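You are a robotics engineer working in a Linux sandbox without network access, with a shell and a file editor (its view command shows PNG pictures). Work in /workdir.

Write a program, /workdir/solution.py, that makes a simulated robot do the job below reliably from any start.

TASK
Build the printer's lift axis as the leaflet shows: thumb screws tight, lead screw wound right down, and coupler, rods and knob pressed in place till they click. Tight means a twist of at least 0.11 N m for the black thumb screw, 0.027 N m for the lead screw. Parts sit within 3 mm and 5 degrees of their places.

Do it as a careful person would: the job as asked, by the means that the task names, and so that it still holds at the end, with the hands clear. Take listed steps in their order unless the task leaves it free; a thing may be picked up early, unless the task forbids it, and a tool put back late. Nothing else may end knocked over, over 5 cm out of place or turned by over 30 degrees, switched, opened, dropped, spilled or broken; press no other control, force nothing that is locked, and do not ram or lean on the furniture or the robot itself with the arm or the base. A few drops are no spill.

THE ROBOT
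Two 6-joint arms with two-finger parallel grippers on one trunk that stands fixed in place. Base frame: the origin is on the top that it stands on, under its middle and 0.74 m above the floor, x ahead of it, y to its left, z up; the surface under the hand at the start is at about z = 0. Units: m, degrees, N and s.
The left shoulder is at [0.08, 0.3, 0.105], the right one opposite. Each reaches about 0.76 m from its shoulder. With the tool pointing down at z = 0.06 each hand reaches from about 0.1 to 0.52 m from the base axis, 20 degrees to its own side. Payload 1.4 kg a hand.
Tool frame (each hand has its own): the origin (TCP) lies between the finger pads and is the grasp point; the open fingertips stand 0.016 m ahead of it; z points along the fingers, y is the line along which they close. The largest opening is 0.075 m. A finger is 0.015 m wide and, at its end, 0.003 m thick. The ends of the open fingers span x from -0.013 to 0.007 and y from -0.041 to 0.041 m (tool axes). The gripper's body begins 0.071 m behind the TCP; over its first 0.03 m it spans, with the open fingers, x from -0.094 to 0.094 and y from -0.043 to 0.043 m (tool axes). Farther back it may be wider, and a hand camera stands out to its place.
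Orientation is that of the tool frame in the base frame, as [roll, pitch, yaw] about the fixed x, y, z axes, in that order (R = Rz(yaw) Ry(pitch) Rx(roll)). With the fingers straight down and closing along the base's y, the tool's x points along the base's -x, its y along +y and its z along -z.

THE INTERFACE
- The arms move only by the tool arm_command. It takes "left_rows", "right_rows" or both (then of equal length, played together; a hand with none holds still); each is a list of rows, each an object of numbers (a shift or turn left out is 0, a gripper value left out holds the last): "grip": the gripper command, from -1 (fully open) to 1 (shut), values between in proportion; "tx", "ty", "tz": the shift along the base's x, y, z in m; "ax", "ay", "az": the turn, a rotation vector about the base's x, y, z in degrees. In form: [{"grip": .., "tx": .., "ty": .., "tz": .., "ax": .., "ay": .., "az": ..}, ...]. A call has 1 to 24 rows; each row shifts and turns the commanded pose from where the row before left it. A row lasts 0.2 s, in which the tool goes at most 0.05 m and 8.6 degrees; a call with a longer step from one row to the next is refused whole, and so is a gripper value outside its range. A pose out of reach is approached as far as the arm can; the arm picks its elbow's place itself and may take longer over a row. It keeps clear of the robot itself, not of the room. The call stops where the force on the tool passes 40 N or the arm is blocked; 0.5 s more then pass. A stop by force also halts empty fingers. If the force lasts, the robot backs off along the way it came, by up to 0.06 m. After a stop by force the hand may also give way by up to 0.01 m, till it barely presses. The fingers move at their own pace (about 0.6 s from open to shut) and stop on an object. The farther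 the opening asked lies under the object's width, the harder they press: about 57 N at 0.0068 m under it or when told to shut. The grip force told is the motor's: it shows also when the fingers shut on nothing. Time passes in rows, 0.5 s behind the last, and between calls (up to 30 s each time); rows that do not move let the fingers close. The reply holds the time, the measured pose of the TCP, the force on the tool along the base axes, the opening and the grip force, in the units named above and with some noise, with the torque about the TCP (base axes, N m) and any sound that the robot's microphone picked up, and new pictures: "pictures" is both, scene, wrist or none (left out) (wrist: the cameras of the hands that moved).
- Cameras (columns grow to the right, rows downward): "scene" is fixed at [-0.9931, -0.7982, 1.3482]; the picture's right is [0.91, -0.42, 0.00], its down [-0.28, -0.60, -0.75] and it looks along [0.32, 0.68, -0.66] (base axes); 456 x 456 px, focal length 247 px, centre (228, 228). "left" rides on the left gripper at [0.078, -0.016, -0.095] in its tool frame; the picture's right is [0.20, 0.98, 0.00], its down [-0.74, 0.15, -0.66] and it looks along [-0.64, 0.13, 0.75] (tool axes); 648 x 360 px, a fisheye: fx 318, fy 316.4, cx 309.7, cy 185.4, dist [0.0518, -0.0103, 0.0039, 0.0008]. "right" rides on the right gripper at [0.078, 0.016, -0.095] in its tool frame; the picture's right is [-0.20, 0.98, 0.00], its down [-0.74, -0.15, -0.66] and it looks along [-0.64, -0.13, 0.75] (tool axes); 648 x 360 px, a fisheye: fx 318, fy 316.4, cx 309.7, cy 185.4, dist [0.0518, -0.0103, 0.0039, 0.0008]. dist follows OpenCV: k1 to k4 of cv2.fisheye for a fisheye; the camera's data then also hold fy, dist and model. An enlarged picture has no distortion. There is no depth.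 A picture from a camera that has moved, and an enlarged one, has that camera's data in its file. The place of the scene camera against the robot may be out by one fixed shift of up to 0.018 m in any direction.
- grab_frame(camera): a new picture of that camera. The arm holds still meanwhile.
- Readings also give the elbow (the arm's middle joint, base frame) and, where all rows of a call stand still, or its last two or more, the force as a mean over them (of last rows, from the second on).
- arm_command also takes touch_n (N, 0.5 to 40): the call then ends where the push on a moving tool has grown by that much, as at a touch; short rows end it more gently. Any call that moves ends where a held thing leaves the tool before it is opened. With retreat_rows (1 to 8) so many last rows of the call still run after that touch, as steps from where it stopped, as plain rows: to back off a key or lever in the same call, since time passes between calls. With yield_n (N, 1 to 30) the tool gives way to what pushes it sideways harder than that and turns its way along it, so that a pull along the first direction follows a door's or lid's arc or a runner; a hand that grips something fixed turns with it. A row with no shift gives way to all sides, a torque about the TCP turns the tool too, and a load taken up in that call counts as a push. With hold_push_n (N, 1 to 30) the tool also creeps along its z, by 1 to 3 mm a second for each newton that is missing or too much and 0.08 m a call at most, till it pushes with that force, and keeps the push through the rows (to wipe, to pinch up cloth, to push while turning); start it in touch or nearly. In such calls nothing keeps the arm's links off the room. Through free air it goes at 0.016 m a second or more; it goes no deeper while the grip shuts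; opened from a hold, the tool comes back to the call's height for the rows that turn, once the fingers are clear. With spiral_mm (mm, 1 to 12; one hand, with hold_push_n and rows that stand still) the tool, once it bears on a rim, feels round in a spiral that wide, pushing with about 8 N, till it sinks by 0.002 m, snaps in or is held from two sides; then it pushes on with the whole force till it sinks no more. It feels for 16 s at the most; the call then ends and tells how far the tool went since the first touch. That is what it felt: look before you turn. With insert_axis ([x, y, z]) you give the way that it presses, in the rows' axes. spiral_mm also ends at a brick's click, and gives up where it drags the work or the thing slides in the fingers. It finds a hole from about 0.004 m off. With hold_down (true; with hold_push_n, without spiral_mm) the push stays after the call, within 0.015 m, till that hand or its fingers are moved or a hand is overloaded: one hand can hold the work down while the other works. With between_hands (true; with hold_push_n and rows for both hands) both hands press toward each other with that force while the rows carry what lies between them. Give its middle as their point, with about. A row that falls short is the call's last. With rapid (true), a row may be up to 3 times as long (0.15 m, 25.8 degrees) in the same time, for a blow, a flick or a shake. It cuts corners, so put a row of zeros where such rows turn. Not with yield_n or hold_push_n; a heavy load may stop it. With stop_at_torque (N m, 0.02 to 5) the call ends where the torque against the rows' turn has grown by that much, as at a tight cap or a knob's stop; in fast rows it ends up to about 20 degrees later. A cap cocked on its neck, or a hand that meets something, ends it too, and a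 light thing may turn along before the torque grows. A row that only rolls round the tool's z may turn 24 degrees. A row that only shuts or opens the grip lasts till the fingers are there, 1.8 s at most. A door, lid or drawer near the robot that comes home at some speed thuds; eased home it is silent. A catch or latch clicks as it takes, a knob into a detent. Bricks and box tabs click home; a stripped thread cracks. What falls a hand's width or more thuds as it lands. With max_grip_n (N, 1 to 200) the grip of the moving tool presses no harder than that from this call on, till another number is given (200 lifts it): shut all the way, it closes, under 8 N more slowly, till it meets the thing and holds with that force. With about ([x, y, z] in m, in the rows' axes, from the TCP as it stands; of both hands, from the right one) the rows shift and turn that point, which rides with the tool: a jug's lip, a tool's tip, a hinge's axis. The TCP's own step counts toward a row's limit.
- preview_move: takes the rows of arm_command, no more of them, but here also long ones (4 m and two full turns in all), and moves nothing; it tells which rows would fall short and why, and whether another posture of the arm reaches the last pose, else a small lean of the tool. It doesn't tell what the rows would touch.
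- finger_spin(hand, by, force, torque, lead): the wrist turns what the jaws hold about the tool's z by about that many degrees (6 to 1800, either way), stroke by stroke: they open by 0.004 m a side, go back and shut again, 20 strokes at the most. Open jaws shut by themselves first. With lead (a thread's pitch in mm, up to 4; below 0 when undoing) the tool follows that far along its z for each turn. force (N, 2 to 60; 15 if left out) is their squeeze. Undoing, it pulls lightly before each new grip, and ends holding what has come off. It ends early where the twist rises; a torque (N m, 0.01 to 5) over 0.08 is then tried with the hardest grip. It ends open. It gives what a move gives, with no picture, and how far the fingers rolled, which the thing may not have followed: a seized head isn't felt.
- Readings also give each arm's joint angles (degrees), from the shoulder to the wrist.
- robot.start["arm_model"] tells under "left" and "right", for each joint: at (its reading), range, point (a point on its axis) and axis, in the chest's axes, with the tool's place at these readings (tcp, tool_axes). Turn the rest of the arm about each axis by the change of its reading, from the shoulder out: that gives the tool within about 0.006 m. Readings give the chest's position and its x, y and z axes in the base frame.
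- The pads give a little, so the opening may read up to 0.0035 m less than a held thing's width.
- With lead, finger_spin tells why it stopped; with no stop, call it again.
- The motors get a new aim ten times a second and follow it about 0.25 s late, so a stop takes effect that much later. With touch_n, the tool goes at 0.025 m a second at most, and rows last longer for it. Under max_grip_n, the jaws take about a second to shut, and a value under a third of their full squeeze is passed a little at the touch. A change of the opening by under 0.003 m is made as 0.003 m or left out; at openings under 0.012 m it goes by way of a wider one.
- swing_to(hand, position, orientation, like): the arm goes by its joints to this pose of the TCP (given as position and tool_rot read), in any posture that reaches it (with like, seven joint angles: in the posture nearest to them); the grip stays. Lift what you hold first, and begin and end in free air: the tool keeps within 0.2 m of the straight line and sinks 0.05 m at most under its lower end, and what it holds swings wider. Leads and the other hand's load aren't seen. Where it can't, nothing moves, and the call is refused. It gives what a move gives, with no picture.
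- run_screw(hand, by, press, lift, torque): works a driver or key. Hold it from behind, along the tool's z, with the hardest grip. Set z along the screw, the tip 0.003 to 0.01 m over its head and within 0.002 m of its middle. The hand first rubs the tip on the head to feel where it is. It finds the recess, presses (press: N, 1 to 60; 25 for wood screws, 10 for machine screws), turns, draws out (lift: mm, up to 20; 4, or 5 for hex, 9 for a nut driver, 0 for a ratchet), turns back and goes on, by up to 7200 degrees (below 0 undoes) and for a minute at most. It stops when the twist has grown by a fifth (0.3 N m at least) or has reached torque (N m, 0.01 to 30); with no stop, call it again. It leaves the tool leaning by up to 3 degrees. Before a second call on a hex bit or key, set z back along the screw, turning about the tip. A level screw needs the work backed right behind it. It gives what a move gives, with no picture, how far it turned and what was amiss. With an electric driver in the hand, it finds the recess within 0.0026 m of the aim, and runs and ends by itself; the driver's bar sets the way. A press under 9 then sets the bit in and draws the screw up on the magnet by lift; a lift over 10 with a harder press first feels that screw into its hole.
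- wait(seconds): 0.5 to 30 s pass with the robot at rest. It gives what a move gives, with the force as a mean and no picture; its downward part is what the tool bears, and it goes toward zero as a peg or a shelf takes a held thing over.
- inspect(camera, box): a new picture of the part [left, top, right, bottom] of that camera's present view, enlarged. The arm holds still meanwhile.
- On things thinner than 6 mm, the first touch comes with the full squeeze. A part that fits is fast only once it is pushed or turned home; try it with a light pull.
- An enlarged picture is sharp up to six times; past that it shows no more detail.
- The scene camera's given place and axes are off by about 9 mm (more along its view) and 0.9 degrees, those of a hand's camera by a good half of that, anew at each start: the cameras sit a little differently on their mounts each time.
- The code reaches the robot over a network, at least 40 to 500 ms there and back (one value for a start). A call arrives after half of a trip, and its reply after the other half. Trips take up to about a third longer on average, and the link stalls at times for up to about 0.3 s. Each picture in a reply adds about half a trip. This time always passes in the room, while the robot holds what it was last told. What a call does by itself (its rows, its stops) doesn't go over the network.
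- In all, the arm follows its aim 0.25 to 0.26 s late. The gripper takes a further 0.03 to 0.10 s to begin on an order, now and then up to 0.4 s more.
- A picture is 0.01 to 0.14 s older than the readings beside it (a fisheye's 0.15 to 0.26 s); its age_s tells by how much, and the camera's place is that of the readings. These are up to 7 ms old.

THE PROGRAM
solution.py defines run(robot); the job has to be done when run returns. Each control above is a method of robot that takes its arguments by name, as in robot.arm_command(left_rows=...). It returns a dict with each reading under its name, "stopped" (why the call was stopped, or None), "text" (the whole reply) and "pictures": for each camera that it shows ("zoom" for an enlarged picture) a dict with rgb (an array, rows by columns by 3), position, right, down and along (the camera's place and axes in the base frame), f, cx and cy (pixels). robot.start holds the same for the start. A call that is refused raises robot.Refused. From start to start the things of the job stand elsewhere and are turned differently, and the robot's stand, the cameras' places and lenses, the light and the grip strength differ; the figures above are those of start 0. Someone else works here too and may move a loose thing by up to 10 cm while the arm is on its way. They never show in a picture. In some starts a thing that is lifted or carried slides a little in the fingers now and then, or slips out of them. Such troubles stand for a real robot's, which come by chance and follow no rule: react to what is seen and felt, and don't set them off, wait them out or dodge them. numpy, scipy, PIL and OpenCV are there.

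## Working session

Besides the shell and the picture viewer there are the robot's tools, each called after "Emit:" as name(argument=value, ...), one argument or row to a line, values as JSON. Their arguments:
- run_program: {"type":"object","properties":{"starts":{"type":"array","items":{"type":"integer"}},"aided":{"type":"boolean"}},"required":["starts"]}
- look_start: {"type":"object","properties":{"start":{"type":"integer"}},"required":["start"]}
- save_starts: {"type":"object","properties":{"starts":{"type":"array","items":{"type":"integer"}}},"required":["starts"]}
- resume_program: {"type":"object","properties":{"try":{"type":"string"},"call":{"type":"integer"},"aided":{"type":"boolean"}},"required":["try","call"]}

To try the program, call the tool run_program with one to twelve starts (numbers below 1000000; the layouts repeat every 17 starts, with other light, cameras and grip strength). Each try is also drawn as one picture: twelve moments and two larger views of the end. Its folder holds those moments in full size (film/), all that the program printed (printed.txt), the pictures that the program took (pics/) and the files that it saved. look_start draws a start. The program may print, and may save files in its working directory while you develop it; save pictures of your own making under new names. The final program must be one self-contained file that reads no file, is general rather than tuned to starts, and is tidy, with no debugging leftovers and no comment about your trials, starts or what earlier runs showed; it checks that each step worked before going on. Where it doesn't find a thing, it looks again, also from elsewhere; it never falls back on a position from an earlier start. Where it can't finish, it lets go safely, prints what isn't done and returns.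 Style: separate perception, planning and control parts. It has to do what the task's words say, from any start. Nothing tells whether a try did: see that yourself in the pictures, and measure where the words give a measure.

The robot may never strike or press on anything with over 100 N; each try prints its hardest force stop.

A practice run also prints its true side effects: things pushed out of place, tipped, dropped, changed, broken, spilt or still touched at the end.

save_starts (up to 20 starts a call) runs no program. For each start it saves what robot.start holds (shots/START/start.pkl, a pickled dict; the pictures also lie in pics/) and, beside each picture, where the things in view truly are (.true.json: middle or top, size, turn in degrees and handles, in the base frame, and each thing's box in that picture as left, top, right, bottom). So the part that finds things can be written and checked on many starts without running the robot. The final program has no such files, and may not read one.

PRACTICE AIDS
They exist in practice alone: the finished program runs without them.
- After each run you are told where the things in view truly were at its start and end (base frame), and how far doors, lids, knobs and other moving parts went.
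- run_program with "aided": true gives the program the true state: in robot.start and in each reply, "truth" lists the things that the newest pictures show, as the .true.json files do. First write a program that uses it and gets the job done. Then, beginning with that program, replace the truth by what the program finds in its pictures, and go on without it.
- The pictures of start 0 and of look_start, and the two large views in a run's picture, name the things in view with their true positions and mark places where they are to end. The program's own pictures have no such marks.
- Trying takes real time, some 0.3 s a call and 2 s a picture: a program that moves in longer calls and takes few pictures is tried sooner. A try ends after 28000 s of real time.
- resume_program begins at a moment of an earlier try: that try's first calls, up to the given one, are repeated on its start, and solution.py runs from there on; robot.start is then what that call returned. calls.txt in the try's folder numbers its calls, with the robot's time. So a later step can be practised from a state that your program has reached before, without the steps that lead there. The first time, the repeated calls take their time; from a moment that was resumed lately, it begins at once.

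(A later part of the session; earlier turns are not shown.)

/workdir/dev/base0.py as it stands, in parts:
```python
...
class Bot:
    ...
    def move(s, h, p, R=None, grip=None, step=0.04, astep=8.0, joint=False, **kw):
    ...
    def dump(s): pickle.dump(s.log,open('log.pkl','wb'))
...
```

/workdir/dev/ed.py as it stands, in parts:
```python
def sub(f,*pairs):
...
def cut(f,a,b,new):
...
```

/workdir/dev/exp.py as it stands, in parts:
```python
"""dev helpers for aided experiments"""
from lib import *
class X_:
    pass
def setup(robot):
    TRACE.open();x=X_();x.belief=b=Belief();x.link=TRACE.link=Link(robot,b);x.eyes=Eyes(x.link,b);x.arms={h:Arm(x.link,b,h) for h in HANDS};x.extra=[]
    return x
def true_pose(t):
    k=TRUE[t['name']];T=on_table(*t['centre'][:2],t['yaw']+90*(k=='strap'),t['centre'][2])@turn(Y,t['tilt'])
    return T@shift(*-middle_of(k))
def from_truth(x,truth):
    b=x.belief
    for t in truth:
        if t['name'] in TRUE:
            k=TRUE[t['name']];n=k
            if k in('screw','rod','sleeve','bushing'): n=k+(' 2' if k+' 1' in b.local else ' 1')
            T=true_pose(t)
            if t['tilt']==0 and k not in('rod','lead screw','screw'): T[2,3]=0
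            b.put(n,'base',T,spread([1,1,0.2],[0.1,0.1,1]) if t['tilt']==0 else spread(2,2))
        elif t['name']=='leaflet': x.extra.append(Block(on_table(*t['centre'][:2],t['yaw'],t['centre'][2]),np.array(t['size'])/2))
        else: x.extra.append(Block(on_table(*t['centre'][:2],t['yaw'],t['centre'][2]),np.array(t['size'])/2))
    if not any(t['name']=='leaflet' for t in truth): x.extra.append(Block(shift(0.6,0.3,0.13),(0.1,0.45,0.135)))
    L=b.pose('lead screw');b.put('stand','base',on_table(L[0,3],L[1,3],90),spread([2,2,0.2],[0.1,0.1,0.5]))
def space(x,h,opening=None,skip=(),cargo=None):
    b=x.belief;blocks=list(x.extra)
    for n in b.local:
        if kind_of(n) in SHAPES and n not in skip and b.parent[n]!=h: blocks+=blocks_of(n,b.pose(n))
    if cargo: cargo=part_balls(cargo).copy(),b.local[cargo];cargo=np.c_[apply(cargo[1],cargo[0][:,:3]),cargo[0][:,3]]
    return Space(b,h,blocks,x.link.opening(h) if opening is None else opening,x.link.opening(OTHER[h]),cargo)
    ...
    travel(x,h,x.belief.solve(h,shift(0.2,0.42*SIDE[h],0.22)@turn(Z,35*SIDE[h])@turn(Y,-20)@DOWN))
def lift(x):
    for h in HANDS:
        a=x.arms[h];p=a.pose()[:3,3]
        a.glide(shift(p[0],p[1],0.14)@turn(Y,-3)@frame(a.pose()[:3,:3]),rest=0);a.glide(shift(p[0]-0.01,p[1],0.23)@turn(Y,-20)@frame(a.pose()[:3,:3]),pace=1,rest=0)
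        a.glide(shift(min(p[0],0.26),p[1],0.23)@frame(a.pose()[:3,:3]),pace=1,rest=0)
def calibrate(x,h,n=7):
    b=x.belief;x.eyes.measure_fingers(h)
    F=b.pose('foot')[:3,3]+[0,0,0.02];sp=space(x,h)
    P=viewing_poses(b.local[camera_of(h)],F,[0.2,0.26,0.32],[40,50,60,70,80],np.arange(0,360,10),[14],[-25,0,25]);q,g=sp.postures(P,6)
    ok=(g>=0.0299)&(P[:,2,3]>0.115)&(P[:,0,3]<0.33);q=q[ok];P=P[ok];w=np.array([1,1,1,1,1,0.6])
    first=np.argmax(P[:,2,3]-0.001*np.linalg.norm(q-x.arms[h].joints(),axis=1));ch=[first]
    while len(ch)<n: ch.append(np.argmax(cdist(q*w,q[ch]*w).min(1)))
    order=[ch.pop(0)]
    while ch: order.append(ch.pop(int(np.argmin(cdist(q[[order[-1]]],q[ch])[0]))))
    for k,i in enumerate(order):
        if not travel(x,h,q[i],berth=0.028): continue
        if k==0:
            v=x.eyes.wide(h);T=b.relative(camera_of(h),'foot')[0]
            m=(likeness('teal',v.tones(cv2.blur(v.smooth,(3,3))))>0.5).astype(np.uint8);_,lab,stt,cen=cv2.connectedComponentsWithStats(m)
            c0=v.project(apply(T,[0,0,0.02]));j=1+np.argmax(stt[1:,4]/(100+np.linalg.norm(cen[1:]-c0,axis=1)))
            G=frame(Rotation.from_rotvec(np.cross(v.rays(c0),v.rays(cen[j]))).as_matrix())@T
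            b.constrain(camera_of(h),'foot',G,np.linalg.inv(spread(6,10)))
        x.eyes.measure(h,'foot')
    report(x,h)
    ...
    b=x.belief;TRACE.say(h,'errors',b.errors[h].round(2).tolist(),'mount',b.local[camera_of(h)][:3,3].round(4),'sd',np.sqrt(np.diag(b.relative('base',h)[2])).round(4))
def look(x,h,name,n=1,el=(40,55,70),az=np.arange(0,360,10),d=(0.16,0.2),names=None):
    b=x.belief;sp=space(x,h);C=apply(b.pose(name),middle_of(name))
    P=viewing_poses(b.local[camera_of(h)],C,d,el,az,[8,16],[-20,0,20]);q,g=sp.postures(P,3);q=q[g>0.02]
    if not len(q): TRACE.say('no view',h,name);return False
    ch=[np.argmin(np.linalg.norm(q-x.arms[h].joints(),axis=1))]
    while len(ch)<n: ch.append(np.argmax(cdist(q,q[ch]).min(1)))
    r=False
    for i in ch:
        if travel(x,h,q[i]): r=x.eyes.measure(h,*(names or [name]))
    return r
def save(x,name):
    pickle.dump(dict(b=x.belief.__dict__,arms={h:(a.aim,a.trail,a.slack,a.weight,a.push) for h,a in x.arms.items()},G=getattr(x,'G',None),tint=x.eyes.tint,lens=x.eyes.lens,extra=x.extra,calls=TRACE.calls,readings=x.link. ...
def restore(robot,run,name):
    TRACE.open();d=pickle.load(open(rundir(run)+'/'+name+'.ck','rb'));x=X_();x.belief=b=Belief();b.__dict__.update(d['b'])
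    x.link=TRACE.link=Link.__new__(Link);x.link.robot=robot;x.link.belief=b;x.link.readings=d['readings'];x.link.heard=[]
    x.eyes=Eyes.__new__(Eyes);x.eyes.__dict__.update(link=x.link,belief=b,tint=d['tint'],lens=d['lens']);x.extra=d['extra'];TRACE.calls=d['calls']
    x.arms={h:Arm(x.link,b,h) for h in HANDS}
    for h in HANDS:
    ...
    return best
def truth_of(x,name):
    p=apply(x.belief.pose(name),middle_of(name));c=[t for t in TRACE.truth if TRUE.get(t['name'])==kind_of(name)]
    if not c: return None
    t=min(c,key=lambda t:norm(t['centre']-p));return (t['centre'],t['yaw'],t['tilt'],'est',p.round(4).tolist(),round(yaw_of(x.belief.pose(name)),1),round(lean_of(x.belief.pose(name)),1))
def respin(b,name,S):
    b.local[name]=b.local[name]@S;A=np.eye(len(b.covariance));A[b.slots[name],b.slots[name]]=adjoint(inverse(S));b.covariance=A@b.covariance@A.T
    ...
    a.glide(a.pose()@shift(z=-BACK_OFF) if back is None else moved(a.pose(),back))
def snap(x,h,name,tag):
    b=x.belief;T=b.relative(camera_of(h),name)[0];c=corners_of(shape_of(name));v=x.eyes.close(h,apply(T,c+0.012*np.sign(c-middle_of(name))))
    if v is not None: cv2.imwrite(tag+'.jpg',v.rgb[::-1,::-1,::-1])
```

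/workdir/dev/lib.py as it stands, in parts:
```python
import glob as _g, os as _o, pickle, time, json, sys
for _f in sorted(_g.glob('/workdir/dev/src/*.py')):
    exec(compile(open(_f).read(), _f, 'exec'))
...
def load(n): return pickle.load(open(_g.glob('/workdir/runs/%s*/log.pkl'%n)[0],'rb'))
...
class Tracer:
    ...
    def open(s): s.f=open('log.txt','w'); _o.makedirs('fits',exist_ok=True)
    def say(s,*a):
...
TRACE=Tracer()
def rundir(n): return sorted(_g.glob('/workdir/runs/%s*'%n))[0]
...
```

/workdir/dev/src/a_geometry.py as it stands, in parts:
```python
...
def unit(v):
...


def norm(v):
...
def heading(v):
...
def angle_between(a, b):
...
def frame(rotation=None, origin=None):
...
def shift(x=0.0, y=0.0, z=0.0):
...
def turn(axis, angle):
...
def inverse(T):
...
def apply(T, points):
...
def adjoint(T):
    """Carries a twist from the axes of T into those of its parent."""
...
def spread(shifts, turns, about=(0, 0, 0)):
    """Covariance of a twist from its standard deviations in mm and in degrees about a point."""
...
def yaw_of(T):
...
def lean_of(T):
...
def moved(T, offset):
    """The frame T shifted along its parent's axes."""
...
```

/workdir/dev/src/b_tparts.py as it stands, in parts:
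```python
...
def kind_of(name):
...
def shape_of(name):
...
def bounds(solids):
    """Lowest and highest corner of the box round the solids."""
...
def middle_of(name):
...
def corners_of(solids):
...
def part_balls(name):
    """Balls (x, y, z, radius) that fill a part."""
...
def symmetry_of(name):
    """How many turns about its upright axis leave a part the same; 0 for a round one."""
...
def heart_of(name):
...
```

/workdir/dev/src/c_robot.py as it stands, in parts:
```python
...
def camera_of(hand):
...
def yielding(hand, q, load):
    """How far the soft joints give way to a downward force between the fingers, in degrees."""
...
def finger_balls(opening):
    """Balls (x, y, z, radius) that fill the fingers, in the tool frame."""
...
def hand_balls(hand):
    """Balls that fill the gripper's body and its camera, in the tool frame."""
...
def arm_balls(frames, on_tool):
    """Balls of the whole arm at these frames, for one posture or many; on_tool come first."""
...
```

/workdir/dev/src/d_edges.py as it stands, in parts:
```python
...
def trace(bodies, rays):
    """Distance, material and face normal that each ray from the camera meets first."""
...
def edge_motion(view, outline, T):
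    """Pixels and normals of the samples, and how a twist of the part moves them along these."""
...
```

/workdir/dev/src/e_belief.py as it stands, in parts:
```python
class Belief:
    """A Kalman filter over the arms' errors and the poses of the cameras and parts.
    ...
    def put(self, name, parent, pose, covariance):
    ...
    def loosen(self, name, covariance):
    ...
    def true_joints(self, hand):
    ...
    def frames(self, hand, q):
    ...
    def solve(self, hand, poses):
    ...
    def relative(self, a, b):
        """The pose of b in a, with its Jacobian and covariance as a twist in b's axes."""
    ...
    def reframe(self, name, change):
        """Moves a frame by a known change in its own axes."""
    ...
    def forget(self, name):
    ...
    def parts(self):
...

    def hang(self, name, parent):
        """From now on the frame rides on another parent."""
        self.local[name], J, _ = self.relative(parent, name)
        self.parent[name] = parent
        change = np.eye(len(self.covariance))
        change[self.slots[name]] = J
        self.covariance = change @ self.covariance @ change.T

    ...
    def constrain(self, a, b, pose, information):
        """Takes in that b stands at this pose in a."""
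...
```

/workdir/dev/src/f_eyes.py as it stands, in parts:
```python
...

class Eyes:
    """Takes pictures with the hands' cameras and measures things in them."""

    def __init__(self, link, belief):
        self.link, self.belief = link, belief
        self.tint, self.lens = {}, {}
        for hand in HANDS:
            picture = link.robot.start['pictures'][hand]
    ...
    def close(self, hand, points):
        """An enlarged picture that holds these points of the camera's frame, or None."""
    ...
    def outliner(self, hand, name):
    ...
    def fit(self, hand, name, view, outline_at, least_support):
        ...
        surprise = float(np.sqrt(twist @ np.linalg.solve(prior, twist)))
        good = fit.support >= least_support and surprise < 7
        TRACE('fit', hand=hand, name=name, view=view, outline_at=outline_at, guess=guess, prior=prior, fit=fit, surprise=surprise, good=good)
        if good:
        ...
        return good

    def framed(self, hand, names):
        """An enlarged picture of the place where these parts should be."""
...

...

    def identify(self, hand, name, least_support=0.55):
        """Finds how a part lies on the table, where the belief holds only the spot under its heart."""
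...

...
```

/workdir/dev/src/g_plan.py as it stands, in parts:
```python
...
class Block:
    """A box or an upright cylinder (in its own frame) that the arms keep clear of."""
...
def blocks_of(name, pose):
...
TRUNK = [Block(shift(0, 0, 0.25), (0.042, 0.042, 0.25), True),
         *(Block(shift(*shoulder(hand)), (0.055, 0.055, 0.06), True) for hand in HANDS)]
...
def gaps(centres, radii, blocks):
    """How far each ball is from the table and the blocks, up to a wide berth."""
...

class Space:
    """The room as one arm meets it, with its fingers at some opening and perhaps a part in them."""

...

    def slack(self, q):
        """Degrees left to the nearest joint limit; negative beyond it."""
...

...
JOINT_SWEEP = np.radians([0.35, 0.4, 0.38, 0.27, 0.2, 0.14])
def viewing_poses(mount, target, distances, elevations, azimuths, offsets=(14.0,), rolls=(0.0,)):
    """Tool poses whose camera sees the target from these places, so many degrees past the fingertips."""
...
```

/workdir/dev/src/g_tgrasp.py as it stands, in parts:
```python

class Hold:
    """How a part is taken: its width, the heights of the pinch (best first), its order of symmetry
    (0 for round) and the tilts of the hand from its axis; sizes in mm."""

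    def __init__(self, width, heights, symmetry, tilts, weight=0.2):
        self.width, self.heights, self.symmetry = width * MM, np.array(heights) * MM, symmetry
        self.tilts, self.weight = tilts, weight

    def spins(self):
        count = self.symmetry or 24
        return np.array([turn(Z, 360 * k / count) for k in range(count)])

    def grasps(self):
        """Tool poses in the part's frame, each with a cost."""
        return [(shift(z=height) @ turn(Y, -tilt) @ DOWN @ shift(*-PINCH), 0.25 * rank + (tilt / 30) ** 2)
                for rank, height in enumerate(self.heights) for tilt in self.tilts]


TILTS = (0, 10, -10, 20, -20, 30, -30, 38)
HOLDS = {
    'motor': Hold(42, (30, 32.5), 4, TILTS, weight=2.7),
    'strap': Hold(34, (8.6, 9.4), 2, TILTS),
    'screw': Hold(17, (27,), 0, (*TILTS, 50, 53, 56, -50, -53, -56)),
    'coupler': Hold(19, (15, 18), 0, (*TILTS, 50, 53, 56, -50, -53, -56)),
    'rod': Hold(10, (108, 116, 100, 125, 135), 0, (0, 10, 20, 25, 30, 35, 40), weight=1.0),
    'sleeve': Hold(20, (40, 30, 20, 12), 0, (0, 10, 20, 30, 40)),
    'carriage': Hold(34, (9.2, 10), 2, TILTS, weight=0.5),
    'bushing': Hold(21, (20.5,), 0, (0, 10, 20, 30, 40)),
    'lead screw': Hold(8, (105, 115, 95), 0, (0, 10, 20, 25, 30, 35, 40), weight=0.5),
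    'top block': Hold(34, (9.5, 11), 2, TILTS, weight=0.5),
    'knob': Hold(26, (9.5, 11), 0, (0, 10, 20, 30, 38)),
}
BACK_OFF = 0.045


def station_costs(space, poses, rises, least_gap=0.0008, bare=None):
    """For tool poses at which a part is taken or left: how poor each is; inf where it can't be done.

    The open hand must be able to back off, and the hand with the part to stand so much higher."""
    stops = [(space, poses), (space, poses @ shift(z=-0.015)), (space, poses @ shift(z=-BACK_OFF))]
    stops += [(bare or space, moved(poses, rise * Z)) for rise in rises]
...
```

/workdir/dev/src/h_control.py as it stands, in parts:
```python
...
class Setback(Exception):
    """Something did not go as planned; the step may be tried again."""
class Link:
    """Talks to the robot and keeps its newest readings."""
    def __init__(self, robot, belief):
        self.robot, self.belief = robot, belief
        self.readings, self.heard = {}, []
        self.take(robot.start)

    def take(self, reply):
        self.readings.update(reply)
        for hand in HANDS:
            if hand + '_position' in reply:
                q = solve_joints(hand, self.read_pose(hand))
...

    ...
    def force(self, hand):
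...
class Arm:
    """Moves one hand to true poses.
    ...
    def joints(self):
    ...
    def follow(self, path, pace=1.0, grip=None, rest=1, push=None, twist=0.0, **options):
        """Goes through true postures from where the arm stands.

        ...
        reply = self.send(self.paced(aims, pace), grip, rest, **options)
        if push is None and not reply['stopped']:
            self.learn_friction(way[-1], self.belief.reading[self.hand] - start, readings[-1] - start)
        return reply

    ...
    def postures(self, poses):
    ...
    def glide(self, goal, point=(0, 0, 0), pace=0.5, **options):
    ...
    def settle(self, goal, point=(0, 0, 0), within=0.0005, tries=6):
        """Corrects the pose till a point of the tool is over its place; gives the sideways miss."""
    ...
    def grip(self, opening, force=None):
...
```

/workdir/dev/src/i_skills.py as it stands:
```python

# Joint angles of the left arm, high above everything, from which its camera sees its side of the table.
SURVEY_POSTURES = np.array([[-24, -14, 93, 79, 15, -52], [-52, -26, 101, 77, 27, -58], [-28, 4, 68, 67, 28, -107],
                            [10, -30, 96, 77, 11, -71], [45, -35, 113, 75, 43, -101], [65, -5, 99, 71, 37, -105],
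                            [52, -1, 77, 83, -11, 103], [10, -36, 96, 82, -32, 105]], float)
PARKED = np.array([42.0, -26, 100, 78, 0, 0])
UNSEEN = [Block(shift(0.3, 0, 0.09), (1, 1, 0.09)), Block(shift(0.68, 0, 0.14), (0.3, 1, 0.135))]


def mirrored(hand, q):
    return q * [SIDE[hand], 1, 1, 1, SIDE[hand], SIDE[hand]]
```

```bash
cd /workdir/dev; python3 - <<'E'
from ed import *
cut('g_plan.py','class Space:','    def slack(','''def body_balls(belief, hand, q, opening):
    """Balls of an arm at one or more postures, as the other arm must avoid them."""
    fingers = finger_balls(opening)
    centres, radii = arm_balls(belief.frames(hand, q), np.vstack([fingers[-26:], fingers[:20:3], hand_balls(hand)]))
    return centres.reshape(-1, 3), np.broadcast_to(radii, centres.shape[:-1]).ravel()


class Space:
    """The room as one arm meets it, with its fingers at some opening and perhaps a part in them."""

    def __init__(self, belief, hand, blocks, opening, cargo=None, other=None):
        self.belief, self.hand, self.blocks, self.other = belief, hand, blocks + TRUNK, other
        self.fingers = finger_balls(opening)
        self.on_tool = np.vstack([self.fingers, hand_balls(hand)] + ([] if cargo is None else [cargo]))

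''')
sub('e_belief.py','''    def hang(self, name, parent):''','''    def held_by(self, hand):
        return next((name for name in self.parts() if self.parent[name] == hand), None)

    def hang(self, name, parent):''')
sub('f_eyes.py','''        good = fit.support >= least_support and surprise < 7
''','''        good = fit.support >= least_support and surprise < 7 if fit.samples >= LEAST_SAMPLES else None
''','''class Eyes:
''','''LEAST_SAMPLES = 18


class Eyes:
''')
cut('f_eyes.py','    def framed(','    def identify(','''    def framed(self, hand, name):
        """An enlarged picture of the place where a part should be."""
        T, _, covariance = self.belief.relative(camera_of(hand), name)
        margin = min(0.03, 0.003 + 2 * np.sqrt(np.trace(covariance[:3, :3]) / 2))
        corners = corners_of(shape_of(name))
        return self.close(hand, apply(T, corners + margin * np.sign(corners - middle_of(name))))

    def measure(self, hand, name, view=None, least_support=0.45):
        """Looks at a part where it should be; tells whether it is there, or None if that place is hidden."""
        outline_at, T = self.outliner(hand, name), self.belief.relative(camera_of(hand), name)[0]
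        if edge_motion(view or self.lens[hand], outline_at(T), T)[3].sum() < LEAST_SAMPLES:
            return None
        view = view or self.framed(hand, name)
        return view and self.fit(hand, name, view, outline_at, least_support)

    def track(self, hands, name, doubts):
        """Measures a part that may have moved by one of these growing amounts."""
        for doubt in doubts:
            self.belief.loosen(name, doubt)
            results = [self.measure(hand, name) for hand in hands]
            if True in results or False not in results:
                return True in results or None
        return False

''')
sub('h_control.py','''        if push is None and not reply['stopped']:
            self.learn''','''        if push is None:
            if reply['stopped']:
                raise Setback(f'the {self.hand} arm stopped: {reply["stopped"]}')
            self.learn''','''        self.readings.update(reply)
''','''        self.readings.update(reply)
        self.clicks += 'click' in reply['text'].lower()
''','self.readings, self.heard = {}, []','self.readings, self.clicks = {}, 0')
open('src/g_tgrasp.py','w').write('''

class Hold:
    """How a part is taken: its width, the heights and sideways places of the pinch (in mm, best first) and its weight."""

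    TILTS = np.array([0, 10, 20, 26, 32, 38, 44, 50, 55, 60, 70, 80, 90, 105, 120, 135, 150])

    def __init__(self, width, heights, places=(0,), weight=0.2):
        self.width, self.heights, self.places = width * MM, np.array(heights) * MM, np.array(places) * MM
        self.weight = weight

    def grasps(self, lean):
        """Tool poses in the frame of a part that leans so far, and their costs."""
        tilts = self.TILTS[np.abs(self.TILTS - lean) <= 48]
        depths = np.array([0, 2, 3.5, 5] if 45 < lean < 135 else [0]) * MM
        options = list(itertools.product(enumerate(self.heights), self.places, np.union1d(tilts, -tilts), depths))
        return (np.array([shift(place, 0, height) @ turn(Y, -tilt) @ DOWN @ shift(*-PINCH - depth * Z)
                          for (_, height), place, tilt, depth in options]),
                np.array([0.25 * rank + 40 * abs(place) + 300 * depth for (rank, _), place, _, depth in options]))


HOLDS = {
    'motor': Hold(42, (30, 32.5), weight=2.7),
    'strap': Hold(34, (8.6, 9.4), (0, 18, -18)),
    'screw': Hold(17, (27,)),
    'coupler': Hold(19, (15, 18)),
    'rod': Hold(10, (108, 116, 100, 125, 135), weight=1.0),
    'sleeve': Hold(20, (48, 54, 40, 30, 20, 12)),
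    'carriage': Hold(34, (9.2, 10), (0, 22, -22), weight=0.5),
    'bushing': Hold(21, (20.5,)),
    'lead screw': Hold(8, (85, 95, 105, 75, 65), weight=0.5),
    'top block': Hold(34, (9.5, 11), (0, 22, -22), weight=0.5),
    'knob': Hold(26, (9.5, 11)),
}
BACK_OFF, SPARE_TO_TAKE, SPARE_TO_LEAVE = 0.045, 0.013, 0.008


def hold_of(name):
    return HOLDS[kind_of(name)]


def spins_of(name, pose):
    """The turns about its axis under which a part at this pose looks the same and can be pinched level."""
    count, first = symmetry_of(name) or 24, 0.0
    if 30 < lean_of(pose) < 150:
        count, first = 2, 0.0 if symmetry_of(name) else heading(pose[2, :2])
    return np.array([turn(Z, first + 360 * k / count) for k in range(count)])


class Seat:
    """Where a part is to go and how it gets there; heights are in mm above that place.

    At each entry the part meets something narrow, at its rest it stops by its own weight, and it may
    be let go by as much as its fall above that. The guides are the parts that it is fitted to."""

    def __init__(self, pose, entries=(), guides=(), rest=0, fall=0, push=0, thread=None, parent='foot'):
        self.pose, self.parent, self.guides, self.push, self.thread = pose, parent, guides, push, thread
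        self.entries, self.rest, self.fall = np.array(entries) * MM, rest * MM, fall * MM
        self.top = max(self.entries, default=0.0)

    def falls(self):
        return [fall for fall in np.array([0, 5, 10, 16, 24, 34, 46]) * MM if fall <= self.fall]


class Thread:
    """A thread's pitch in mm, the squeeze of the fingers that wind it and the twist that makes it tight."""

    def __init__(self, pitch, squeeze, tight):
        self.pitch, self.squeeze, self.tight = pitch * MM, squeeze, tight


class Move:
    """A planned way to take a part: by which hand, under which spin of the part, and where it will be left."""

    def __init__(self, cost, hand, grasp, spin, seat):
        self.cost, self.hand, self.grasp, self.spin, self.seat = cost, hand, grasp, spin, seat


def station_costs(full, bare, poses, rises, push):
    """For tool poses at which a part is taken or left: how poor each is; inf where it can't be done.

    The open hand must be able to back off, the hand with the part to stand so much higher, and the
    motors to aim far enough for the push."""
    stops = [(full, poses @ shift(z=-back)) for back in (0, 0.015, BACK_OFF)]
    stops += [(bare, moved(poses, rise * Z)) for rise in rises]
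    cost = (np.degrees(np.arccos(np.clip(-poses[:, 2, 2], -1, 1))) / 32) ** 2
    alive = np.flatnonzero(np.all([full.slack(full.belief.solve(full.hand, stop)) > 1.5 for _, stop in stops], 0))
    if push and len(alive):
        q = full.belief.solve(full.hand, poses[alive])
        short = np.maximum(0, 2 - full.slack(q + yielding(full.hand, q, push)))
        cost[alive] += 0.4 * short
    for space, stop in stops:
        q, gap = space.postures(stop[alive], 1.5)
        good = gap >= 0.0008
        alive, q, gap = alive[good], q[good], gap[good]
        cost[alive] += 0.6 * np.exp(-gap / 0.003) + 0.5 * np.exp(-space.slack(q) / 4) + 0.1 * (q[:, 4] / 40) ** 2
    result = np.full(len(poses), np.inf)
    result[alive] = cost[alive]
    return result


class Planner:
    """Chooses hands, grasps, viewpoints and spots on the table."""

    def __init__(self, link, belief):
        self.link, self.belief, self.clutter = link, belief, list(UNSEEN)

    def blocks(self, without=None):
        return self.clutter + [block for name in self.belief.parts() if name != without
                               for block in blocks_of(name, self.belief.pose(name))]

    def body(self, hand, postures=()):
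        q = np.vstack([self.belief.true_joints(hand), *postures])
        return body_balls(self.belief, hand, q, self.link.opening(hand))

    def space(self, hand, others_postures=()):
        """The room as it is now, and with the other arm also at these postures."""
        held, cargo = self.belief.held_by(hand), None
        if held:
            cargo = part_balls(held)
            cargo[:, :3] = apply(self.belief.local[held], cargo[:, :3])
        return Space(self.belief, hand, self.blocks(held), self.link.opening(hand), cargo,
                     self.body(OTHER[hand], others_postures))

    def stations(self, hand, name, pose, grasps, rises, spare, push=0):
        """For each grasp: the cost of taking or leaving a part at a pose, and the best spin for it."""
        spins, opening, blocks = spins_of(name, pose), hold_of(name).width + spare, self.blocks(name)
        full = Space(self.belief, hand, blocks + blocks_of(name, pose), opening)
        poses = (pose @ spins @ grasps[:, None]).reshape(-1, 4, 4)
        cost = station_costs(full, Space(self.belief, hand, blocks, opening), poses, rises, push).reshape(-1, len(spins))
        return cost.min(1), spins[cost.argmin(1)]

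    def taking(self, hand, name, pose, grasps):
        return self.stations(hand, name, pose, grasps, [lift_for(name)], SPARE_TO_TAKE)

    def leaving(self, hand, name, seat, grasps):
        """For each grasp: the cost of bringing a part to its seat, its spin there and the height it is let go at."""
        cost, spins = np.full(len(grasps), np.inf), np.tile(np.eye(4), (len(grasps), 1, 1))
        heights = np.zeros(len(grasps))
        for fall in seat.falls():
            open_ = np.flatnonzero(cost > 90 * fall + 1)
            if len(open_):
                height = (0.0 if seat.push else seat.rest) + fall
                rises = np.linspace(0, seat.top + HOVER - height, 2 + int(seat.top / 0.04))[1:]
                pose = moved(self.belief.pose(seat.parent) @ seat.pose, height * Z)
                new, spin = self.stations(hand, name, pose, grasps[open_], rises, SPARE_TO_LEAVE, seat.push)
                better = new + 90 * fall < cost[open_]
                chosen = open_[better]
                cost[chosen], spins[chosen], heights[chosen] = new[better] + 90 * fall, spin[better], height
        return cost, spins, heights

    def direct(self, name, pose, seat, hands=HANDS):
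        """The best way to bring a part from a pose to a seat in one hand, or None."""
        grasps, costs = hold_of(name).grasps(lean_of(pose))
        moves = []
        for hand in hands:
            take, spins = self.taking(hand, name, pose, grasps)
            possible = np.flatnonzero(np.isfinite(take))
            if len(possible):
                total = (costs + take)[possible] + self.leaving(hand, name, seat, grasps[possible])[0]
                best = possible[total.argmin()]
                moves.append(Move(total.min(), hand, grasps[best], spins[best], seat))
        return min((move for move in moves if move.cost < np.inf), key=lambda move: move.cost, default=None)

    def lookouts(self, hand, target, distances, elevations, others_postures=(), berth=0.022):
        """Postures from which a hand's camera sees a point, and how poor each is."""
        poses = viewing_poses(self.belief.local[camera_of(hand)], target, distances, elevations,
                              np.arange(0, 360, 12), (8, 17), (-22, 0, 22))
        space = self.space(hand, others_postures)
        q, gap = space.postures(poses, 3)
        q, eye = q[gap > berth], (poses[gap > berth] @ self.belief.local[camera_of(hand)])[:, :3, 3]
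        distance = np.linalg.norm(eye - target, axis=1)
        sight = target + unit(eye - target)[:, None] * np.array([12, 18, 25, 33, 42, 52, 64, 78, 94, 112, 135])[:, None] * MM
        hidden = (gaps(sight, 0.002, space.blocks) < 0).any(1)
        shaded = (cdist(sight[:, 3:].reshape(-1, 3), space.other[0]) < space.other[1] + 0.012).any(1).reshape(-1, 8).any(1)
        return q, 2.0 * hidden + 3.0 * shaded + 6 * distance + np.linalg.norm((q - self.belief.true_joints(hand)) * JOINT_SWEEP, axis=1)

    def strokes(self, name, hands):
        """The hand, grasp and tool headings that wind a screw farthest in one stroke, or None."""
        axis, hold, best = frame(origin=self.belief.pose(name)[:3, 3]), hold_of(name), (0.0, None)
        grasps, costs = hold.grasps(0.0)
        angles = np.arange(0, -360, -10.0)
        poses = axis @ np.array([turn(Z, angle) for angle in angles]) @ grasps[:, None]
        for hand in hands:
            space = Space(self.belief, hand, self.blocks(), hold.width + SPARE_TO_LEAVE + 0.002)
            q, gap = space.postures(poses, 4)
            free = (gap > 0.0008) & (space.postures(moved(poses, -0.005 * Z), 4)[1] > -0.005)
            onward = free & np.roll(free, -1, 1) & (np.abs(np.roll(q, -1, 1) - q).max(2) < 25)
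            for grasp, cost, row in zip(grasps, costs, onward):
                lengths = [np.r_[np.roll(row, -first), False].argmin() for first in range(len(row))]
                first = int(np.argmax(lengths))
                merit = lengths[first] / (1 + 0.1 * cost + (180 - lean_of(grasp)) / 100)
                if lengths[first] > 2 and merit > best[0]:
                    best = (merit, (hand, grasp, angles[first] - 10 * np.arange(lengths[first] + 1)))
        return best[1]


HOVER = 0.016


def lift_for(name):
    """How far a part is raised to be free of what it stood in."""
    return 0.032 if kind_of(name) in ('rod', 'lead screw', 'screw') else 0.02
''')
open('src/i_skills.py','w').write('''

# Joint angles of the left arm, high above everything, from which its camera sees its side of the table.
SURVEY_POSTURES = np.array([[-24, -14, 93, 79, 15, -52], [-52, -26, 101, 77, 27, -58], [-28, 4, 68, 67, 28, -107],
                            [10, -30, 96, 77, 11, -71], [45, -35, 113, 75, 43, -101], [65, -5, 99, 71, 37, -105],
                            [52, -1, 77, 83, -11, 103], [10, -36, 96, 82, -32, 105]], float)
PARKED = np.array([42.0, -26, 100, 78, 0, 0])
UNSEEN = [Block(shift(0.3, 0, 0.09), (1, 1, 0.09)), Block(shift(0.68, 0, 0.14), (0.3, 1, 0.135))]
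PECKS = [(0, 0), (0, 0)] + [(radius * np.cos(a), radius * np.sin(a)) for radius in (1.3 * MM, 2.4 * MM)
                            for a in np.radians([0, 180, 90, 270]) + radius / MM]


def mirrored(hand, q):
    return q * [SIDE[hand], 1, 1, 1, SIDE[hand], SIDE[hand]]


class Hands:
    """What the two arms can do with the parts."""

    def __init__(self, link, belief, eyes, planner):
        self.link, self.belief, self.eyes, self.planner = link, belief, eyes, planner
        self.arms = {hand: Arm(link, belief, hand) for hand in HANDS}

    # ---- Getting about

    def travel(self, hand, q, berth=0.018):
        arm = self.arms[hand]
        route = self.planner.space(hand).route(arm.joints(), q, berth)
        if route is None:
            raise Setback(f'the {hand} arm finds no free way')
        for posture in route:
            arm.follow([posture], rest=int(posture is route[-1]))

    def park(self, hand):
        self.travel(hand, mirrored(hand, PARKED), 0.025)

    def approach(self, hand, poses):
        """Goes to the first of these tool poses, with the other arm out of the way of them all."""
        q = self.belief.solve(hand, np.array(poses))
        if np.isnan(q).any():
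            raise Setback('a pose is out of reach')
        mine, other = self.planner.body(hand, q), self.planner.body(OTHER[hand])
        if (cdist(mine[0], other[0]) - mine[1][:, None] - other[1]).min() < 0.04:
            self.park(OTHER[hand])
        try:
            self.travel(hand, q[0])
        except Setback:
            if self.planner.space(hand).route(self.arms[hand].joints(), q[0]) is not None:
                raise
            self.park(OTHER[hand])
            self.travel(hand, q[0], 0.01)

    def watch(self, hand, target, others_postures=(), distances=(0.22, 0.28, 0.35), elevations=(20, 32, 45, 58)):
        """Points a hand's camera at a spot, clear of where the other arm will work; tells whether it could."""
        q, cost = self.planner.lookouts(hand, target, distances, elevations, others_postures)
        for best in np.argsort(cost)[:3]:
            if self.planner.space(hand).route(self.arms[hand].joints(), q[best]) is not None:
                self.travel(hand, q[best])
                return True
        return False

    # ---- Taking and leaving

    def open_to(self, hand, opening):
        if abs(self.arms[hand].opening() - opening) > 0.0025:
            self.arms[hand].grip(opening, 200)

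    def take(self, name, move):
        hand, arm, hold = move.hand, self.arms[move.hand], hold_of(name)
        self.belief.reframe(name, move.spin)
        planned = self.belief.pose(name) @ move.grasp
        self.approach(hand, [planned @ shift(z=-BACK_OFF), planned])
        self.open_to(hand, hold.width + SPARE_TO_TAKE)
        if not self.eyes.track([hand], name, resting_doubts(name, self.belief.pose(name))):
            raise Missing(name)
        goal = self.belief.pose(name) @ move.grasp
        if norm(goal[:3, 3] - planned[:3, 3]) > 0.008 or angle_between(goal[:3, 1], planned[:3, 1]) > 10:
            raise Setback(f'the {name} has moved')
        arm.glide(goal @ shift(z=-0.014), PINCH)
        self.eyes.track([hand], name, resting_doubts(name, self.belief.pose(name))[:1])
        self.close_on(hand, name, move.grasp)
        self.belief.hang(name, hand)
        self.belief.loosen(name, spread([0.5, 2, 0.3], [2, 1, 2], apply(move.grasp, PINCH)))
        self.belief.constrain(hand, name, inverse(move.grasp), np.linalg.inv(
            spread([99, 0.25, 99], [0.3, 99, 0.3], apply(move.grasp, PINCH))))
        arm.carry(hold.weight)
        arm.glide(moved(arm.pose(), lift_for(name) * Z), pace=0.4)

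    def close_on(self, hand, name, grasp):
        arm, goal = self.arms[hand], self.belief.pose(name) @ grasp
        arm.glide(goal, PINCH, pace=0.3)
        arm.settle(goal, PINCH, 0.0007)
        arm.grip(0.0, 200)
        TRACE('gripped', name=name, w=arm.opening(), miss=(arm.miss(goal, PINCH) * 1e3).round(1))
        if not self.holds(hand, name):
            self.open_to(hand, hold_of(name).width + SPARE_TO_TAKE)
            raise Missing(name)

    def holds(self, hand, name):
        return -0.0045 < self.arms[hand].opening() - hold_of(name).width < 0.002

    def let_go(self, hand, name, seat):
        arm = self.arms[hand]
        arm.grip(hold_of(name).width + SPARE_TO_LEAVE, 200)
        self.belief.hang(name, seat.parent)
        arm.carry(0.0)
        arm.glide(arm.pose() @ shift(z=-BACK_OFF))


class Missing(Setback):
    """A part is not where it was thought to be."""

    def __init__(self, name):
        super().__init__(f'the {name} is not where it was')
        self.name = name


def resting_doubts(name, pose):
    """By how much a part at rest may have shifted and turned about the vertical: a little, and more."""
    if symmetry_of(name) or 30 < lean_of(pose) < 150:
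        turns = np.array([0.02, 0.02, 1.0])
    else:
        turns = np.array([0.5, 0.5, 0.02]) if kind_of(name) in ('rod', 'lead screw', 'screw') else np.full(3, 0.02)
    carry = adjoint(inverse(pose) @ frame(origin=apply(pose, heart_of(name))))
    return [carry @ spread([size, size, 0.05], turns * size) @ carry.T for size in (1.0, 6.0)]


class Fitting:
    """Brings one held part onto its seat, watched by both cameras."""

    def __init__(self, hands, hand, name, seat):
        self.hands, self.belief, self.eyes, self.link = hands, hands.belief, hands.eyes, hands.link
        self.hand, self.arm, self.name, self.seat = hand, hands.arms[hand], name, seat
        grasp = inverse(self.belief.local[name])
        cost, spins, heights = hands.planner.leaving(hand, name, seat, grasp[None])
        if not np.isfinite(cost[0]):
            raise Setback(f'the {name} cannot reach its place in this grasp')
        self.goal, self.lowest, self.pinch = seat.pose @ spins[0], heights[0], apply(grasp, PINCH)
        self.offset, self.cameras = np.zeros(3), [hand]

    def place(self):
        """The pose that the part is to have: its seat, shifted as its guides are."""
        pose = self.belief.pose(self.seat.parent) @ self.goal
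        strays = [self.belief.pose(guide)[:3, :] @ np.r_[top_of(guide), 1]
                  - apply(self.belief.pose('foot') @ SEATS[guide].pose, top_of(guide)) for guide in self.seat.guides]
        return moved(pose, np.mean(strays, 0) * [1, 1, 0]) if strays else pose

    def tool(self, height):
        return moved(self.place(), self.offset + height * Z) @ inverse(self.belief.local[self.name])

    def tip(self):
        return self.belief.local[self.name][:3, 3]

    def height(self):
        return self.belief.pose(self.name)[2, 3] - self.place()[2, 3]

    def go(self, height, pace=0.4, **options):
        reply = self.arm.glide(self.tool(height), self.tip(), pace, **options)
        if not self.hands.holds(self.hand, self.name):
            raise Missing(self.name)
        return reply

    def arrive(self):
        stations = [self.tool(height) for height in (self.seat.top + HOVER, self.lowest)]
        stations.append(stations[-1] @ shift(z=-BACK_OFF))
        target = self.place()[:3, 3] + (self.seat.top + 0.006) * Z
        if self.seat.parent == 'foot' and self.hands.watch(OTHER[self.hand], target, self.belief.solve(self.hand, np.array(stations))):
            self.cameras.append(OTHER[self.hand])
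        self.hands.approach(self.hand, stations)

    def look(self):
        if self.seat.parent == 'foot':
            if self.eyes.track(self.cameras[::-1], 'foot', resting_doubts('foot', np.eye(4))) is False:
                raise Missing('foot')
        for guide in self.seat.guides:
            self.eyes.track(self.cameras, guide, [spread([0.2, 0.2, 0.05], [0.1, 0.1, 0.3 * bool(symmetry_of(guide))])])
        slides = [spread(np.array([1, 0.2, 1]) * size, np.array([0.2, 2, 0.2]) * size, self.pinch) for size in (0.7, 4)]
        self.eyes.track(self.cameras, self.name, slides)

    def enter(self, entry):
        """Feels the part past a narrow place."""
        depth = min(0.006, entry - self.lowest + 0.003)
        for attempt, offset in enumerate(PECKS):
            if attempt:
                self.go(entry + 0.005)
            if attempt < 2 and entry == self.seat.top or attempt == 1:
                self.look()
            self.offset = np.r_[offset, 0.0]
            self.go(entry + 0.004)
            miss = self.arm.settle(self.tool(entry + 0.002), self.tip())
            self.go(entry - depth, 0.12, push=0.0)
            TRACE('enter', name=self.name, attempt=attempt, miss=miss * 1e3, past=(entry - self.height()) * 1e3, F=self.link.force(self.hand))
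            if self.height() < entry - min(0.003, entry - self.lowest - 0.001):
                return
        self.go(self.seat.top + HOVER)
        raise Setback(f'the {self.name} does not go in')

    def lower(self):
        for entry in self.seat.entries:
            if entry > self.lowest:
                self.enter(entry)
        floor = max(self.lowest, self.seat.rest)
        self.go(floor + 0.002, 0.3, push=0.0)
        self.go(floor - 0.002 * (self.lowest <= self.seat.rest), 0.15, push=0.0)
        TRACE('lowered', name=self.name, height=self.height() * 1e3, floor=floor * 1e3, F=self.link.force(self.hand))

    def press(self):
        """Pushes harder step by step till the part clicks."""
        clicks = self.link.clicks
        for push in range(5, 36, 5):
            self.go(self.height(), 0.25, push=float(push), rest=2)
            TRACE('press', push=push, height=self.height() * 1e3, F=self.link.force(self.hand), lat=(self.arm.miss(self.tool(0), self.tip())[:2] * 1e3).round(1))
            if self.link.clicks > clicks:
                break
        self.go(self.height(), 0.4, push=0.0)
        return self.link.clicks > clicks


def top_of(name):
    return bounds(shape_of(name))[1] * Z


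def seat_at(x, y, z, yaw=0.0):
    return shift(x * MM, y * MM, z * MM) @ turn(Z, yaw)


SEATS = {
    'motor': Seat(seat_at(0, 0, 8), [18]),
    'strap': Seat(seat_at(0, 0, 46, 90), [], ['motor']),
    'screw 1': Seat(seat_at(0, POST_Y, 36), [18], ['strap'], rest=5.5, fall=5, thread=Thread(0.8, 40, 0.16)),
    'screw 2': Seat(seat_at(0, -POST_Y, 36), [18], ['strap'], rest=5.5, fall=5, thread=Thread(0.8, 40, 0.16)),
    'coupler': Seat(seat_at(0, 0, 57), [11], ['motor'], rest=4, push=25),
    'rod 1': Seat(seat_at(ROD_X, 0, 7), [19], rest=4, push=25),
    'rod 2': Seat(seat_at(-ROD_X, 0, 7), [19], rest=4, push=25),
    'sleeve 1': Seat(seat_at(ROD_X, 0, 26), [151], ['rod 1'], fall=46),
    'sleeve 2': Seat(seat_at(-ROD_X, 0, 26), [151], ['rod 2'], fall=46),
    'carriage': Seat(seat_at(0, 0, 86), [91], ['rod 1', 'rod 2'], fall=46),
    'bushing 1': Seat(seat_at(ROD_X, 0, 87), [90, 15], ['rod 1'], fall=10),
    'bushing 2': Seat(seat_at(-ROD_X, 0, 87), [90, 15], ['rod 2'], fall=10),
    'lead screw': Seat(seat_at(0, 0, 70), [36], ['carriage'], rest=31, thread=Thread(2, 25, 0.04)),
    'top block': Seat(seat_at(0, 0, 167), [38, 10], ['rod 1', 'rod 2', 'lead screw'], fall=5),
    'knob': Seat(seat_at(0, 0, 190), [15], ['lead screw'], rest=4, push=25),
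}
''')
E
cat > plancheck.py <<'E'
from exp import *
class R: pass
for s in map(int,sys.argv[1:]):
    r=R();r.start=pickle.load(open(f'/workdir/shots/{s}/start.pkl','rb'));x=setup(r);b=x.belief
    truth=layout_truth(s);from_truth(x,truth);out=[]
    for n,seat in SEATS.items():
        if n not in b.local: out.append(n+':ABSENT');b.put(n,'foot',seat.pose,spread(1,1));continue
        t=time.time();m=x.planner.direct(n,b.pose(n),seat)
        if m:
            c,sp,hh=x.planner.leaving(m.hand,n,seat,m.grasp[None])
            out.append('%s:%s %.1f t%.0f f%.0f (%.1fs)'%(n[:4],m.hand[0],m.cost,180-lean_of(m.grasp),(hh[0]-seat.rest*(not seat.push))*1e3,time.time()-t))
        else: out.append(n[:4]+':NONE')
        b.put(n,'foot',seat.pose,spread(1,1))
        if seat.thread:
            t=time.time();b.local[n]=moved(seat.pose,seat.rest*Z);w=x.planner.strokes(n,HANDS);b.local[n]=seat.pose
            out.append('wind %s t%.0f %d (%.1fs)'%(w[0][0],180-lean_of(w[1]),10*(len(w[2])-1),time.time()-t) if w else 'wind NONE')
    print(s,' | '.join(out))
E
python3 - <<'E'
import sys;sys.path.insert(0,'/workdir/dev')
from ed import *
s=open('/workdir/dev/exp.py').read()
open('/workdir/dev/exp_old.py','w').write(s)
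open('/workdir/dev/exp.py','w').write('''"""dev helpers for aided experiments"""
from lib import *
class X_: pass
def setup(robot):
    TRACE.open();x=X_();x.belief=b=Belief();x.link=TRACE.link=Link(robot,b);x.eyes=Eyes(x.link,b);x.planner=Planner(x.link,b);x.hands=Hands(x.link,b,x.eyes,x.planner);x.arms=x.hands.arms
    return x
def layout_truth(s):
    import glob;u=[]
    for f in sorted(glob.glob('/workdir/shots/%d/pics/*.true.json'%(s%17))):
        d=json.load(open(f));d=d if isinstance(d,list) else d.get('things',d)
        u+=[t for t in d if not any(t['name']==v['name'] and norm(np.subtract(t['centre'],v['centre']))<0.005 for v in u)]
    return u
'''+s[s.index('def true_pose'):s.index('def space(')].replace('x.extra.append','x.planner.clutter.append').replace('    b=x.belief\n','    b=x.belief;x.planner.clutter=[]\n')+s[s.index('def lift(x)'):s.index('def look(')].replace('sp=space(x,h)','sp=x.planner.space(h)').replace('if not travel(x,h,q[i],berth=0.028): continue','x.hands.travel(h,q[i],0.028)')+s[s.index('def truth_of'):s.index('def respin')]+s[s.index('def snap'):]+'''
def save(x,name):
    r=x.link.robot;x.link.robot=None;pickle.dump((x,TRACE.calls),open(name+'.ck','wb'));x.link.robot=r;TRACE.say('CHECKPOINT',name,TRACE.calls)
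def restore(robot,run,name):
    TRACE.open();x,TRACE.calls=pickle.load(open(rundir(run)+'/'+name+'.ck','rb'));x.link.robot=robot;TRACE.link=x.link;TRACE.truth=robot.start.get('truth',[])
    return x
''')
E
cd /tmp && python3 /workdir/dev/plancheck.py 3 0
```

```text
3 moto:l 0.7 t0 f0 (0.0s) | stra:l 1.0 t0 f0 (0.0s) | scre:r 0.6 t0 f0 (0.0s) | wind r t0 230 (0.0s) | scre:r 7.0 t70 f0 (0.0s) | wind r t0 240 (0.0s) | coup:NONE | rod :r 1.4 t10 f0 (0.1s) | rod :r 1.3 t10 f0 (0.1s) | slee:r 3.2 t26 f10 (0.4s) | slee:r 3.2 t26 f10 (0.5s) | carr:r 2.4 t20 f0 (0.0s) | bush:r 1.9 t20 f5 (0.1s) | bushing 2:ABSENT | lead:r 1.6 t20 f0 (0.1s) | wind r t26 140 (0.1s) | top :l 3.0 t26 f0 (0.0s) | knob:r 2.2 t20 f0 (0.1s)
0 moto:l 1.0 t10 f0 (0.0s) | strap:ABSENT | scre:r 7.3 t70 f0 (0.0s) | wind r t0 240 (0.0s) | scre:r 6.9 t70 f0 (0.0s) | wind l t0 240 (0.0s) | coup:NONE | rod :r 1.4 t10 f0 (0.1s) | rod :r 1.1 t10 f0 (0.1s) | slee:l 3.3 t32 f5 (0.3s) | slee:l 3.2 t26 f10 (0.4s) | carr:NONE | bush:r 1.9 t20 f5 (0.1s) | bushing 2:ABSENT | lead:r 1.6 t20 f0 (0.1s) | wind l t10 110 (0.1s) | top :NONE | knob:l 2.2 t20 f0 (0.0s)
```

```bash
cd /tmp; cat > t.py <<'E'
import sys;sys.path.insert(0,'/workdir/dev')
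from exp import *
class R: pass
def prep(s,upto):
    r=R();r.start=pickle.load(open(f'/workdir/shots/{s}/start.pkl','rb'));x=setup(r);b=x.belief;from_truth(x,layout_truth(s))
    for n,seat in SEATS.items():
        if n==upto: break
        b.put(n,'foot',seat.pose,spread(1,1))
    return x,b
for s,n in((3,'coupler'),(3,'screw 2'),(0,'carriage')):
    x,b=prep(s,n);P=b.pose(n);print(n,P[:3,3],P[:3,2],'foot',b.pose('foot')[:3,3],yaw_of(b.pose('foot')))
    G,c=hold_of(n).grasps(lean_of(P));tl=np.array([np.degrees(np.arctan2(-g[0,2],-g[2,2])) for g in G]).round()
    for h in HANDS:
        t=x.planner.taking(h,n,P,G)[0];l=x.planner.leaving(h,n,SEATS[n],G)[0]
        print(h,'take',sorted(set(tl[np.isfinite(t)].astype(int).tolist())),'leave',sorted(set(tl[np.isfinite(l)].astype(int).tolist())))
E
python3 t.py
```

```text
coupler [0.2583 0.0651 0.01  ] [0.7771 0.6293 0.    ] foot [ 0.283 -0.061  0.   ] -80.0
left take [-135, -120, -105, -90, -80, 55, 60, 70, 80, 90] leave [-70, -60, -55, -50, -44, 44, 50]
right take [-135, -120, -105, -90] leave [-70, -60, -55, -50, -44, 44, 50]
screw 2 [ 0.4021 -0.3385  0.009 ] [ 0.2419 -0.9703  0.    ] foot [ 0.283 -0.061  0.   ] -80.0
left take [] leave [-70, -60, -55, -50, -44, 44, 50, 55, 60]
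right take [-105, -90, -80, -70, 80, 90, 105] leave [-70, -60, -55, -50, -44, 44, 50]
carriage [ 0.134 -0.15   0.   ] [0. 0. 1.] foot [0.156 0.019 0.   ] -165.0
left take [-44, -38, -32, -26, -20, -10, 0, 10] leave []
right take [0, 10] leave []
```

```bash
cd /tmp; cat > t2.py <<'E'
exec(open('t.py').read().split('for s,n in')[0])
def cost(x,F,names=('carriage','top block')):
    b=x.belief;b.local['foot']=F;out=[]
    for n in names:
        for k in SEATS: b.forget(k)
        for k,seat in SEATS.items():
            if k==n: break
            b.put(k,'foot',seat.pose,spread(1,1))
        G,c=hold_of(n).grasps(0);tl=np.array([np.degrees(np.arctan2(-g[0,2],-g[2,2])) for g in G]).round();k=np.abs(tl)<=38
        out.append([(c[k]+x.planner.leaving(h,n,SEATS[n],G[k])[0]).min() for h in HANDS])
    return np.array(out)
for s in range(17):
    x,b=prep(s,'motor');x.planner.clutter=[];F=b.pose('foot');print(s,F[:2,3],round(yaw_of(F)),cost(x,F).round(1).tolist(),end=' ')
    if cost(x,F).min(1).max()>4.5:
        print('\n   ',{(dx,a):cost(x,moved(F@turn(Z,a),dx*X)).min(1).max().round(1).item() for dx in(0,0.04) for a in(-45,-25,25,45)},end='')
    print()
E
python3 t2.py
```

```text
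0 [0.156 0.019] -165 [[inf, inf], [inf, inf]] 
    {(0, -45): 1.4, (0, -25): inf, (0, 25): 1.3, (0, 45): 1.0, (0.04, -45): 1.2, (0.04, -25): 2.6, (0.04, 25): 1.1, (0.04, 45): 1.0}
1 [0.179 0.1  ] -87 [[1.0, 1.2], [1.3, 1.3]] 
2 [ 0.227 -0.158] -140 [[inf, 0.9], [inf, 1.1]] 
3 [ 0.283 -0.061] -80 [[2.0, 1.3], [1.4, 1.7]] 
4 [0.255 0.019] -4 [[1.3, 2.4], [1.7, 2.6]] 
5 [ 0.305 -0.155] -96 [[3.0, 1.3], [inf, 2.1]] 
6 [ 0.184 -0.09 ] -54 [[1.1, 3.0], [1.2, inf]] 
7 [ 0.175 -0.089] -66 [[1.0, 1.3], [1.1, 2.9]] 
8 [ 0.288 -0.011] -166 [[2.5, 1.1], [inf, 1.4]] 
9 [ 0.357 -0.237] 177 [[inf, 0.9], [inf, 1.0]] 
10 [ 0.245 -0.085] -101 [[2.2, 1.0], [1.6, 1.2]] 
11 [ 0.261 -0.092] 83 [[2.2, 1.0], [1.6, 1.3]] 
12 [ 0.292 -0.062] -71 [[2.0, 2.4], [1.3, 3.1]] 
13 [ 0.242 -0.028] 42 [[inf, 0.9], [inf, 1.0]] 
14 [ 0.308 -0.264] 26 [[inf, 0.9], [inf, 1.1]] 
15 [ 0.187 -0.082] -114 [[2.2, 0.9], [1.7, 1.0]] 
16 [0.219 0.089] -162 [[6.6, 2.6], [inf, 2.2]] 
```

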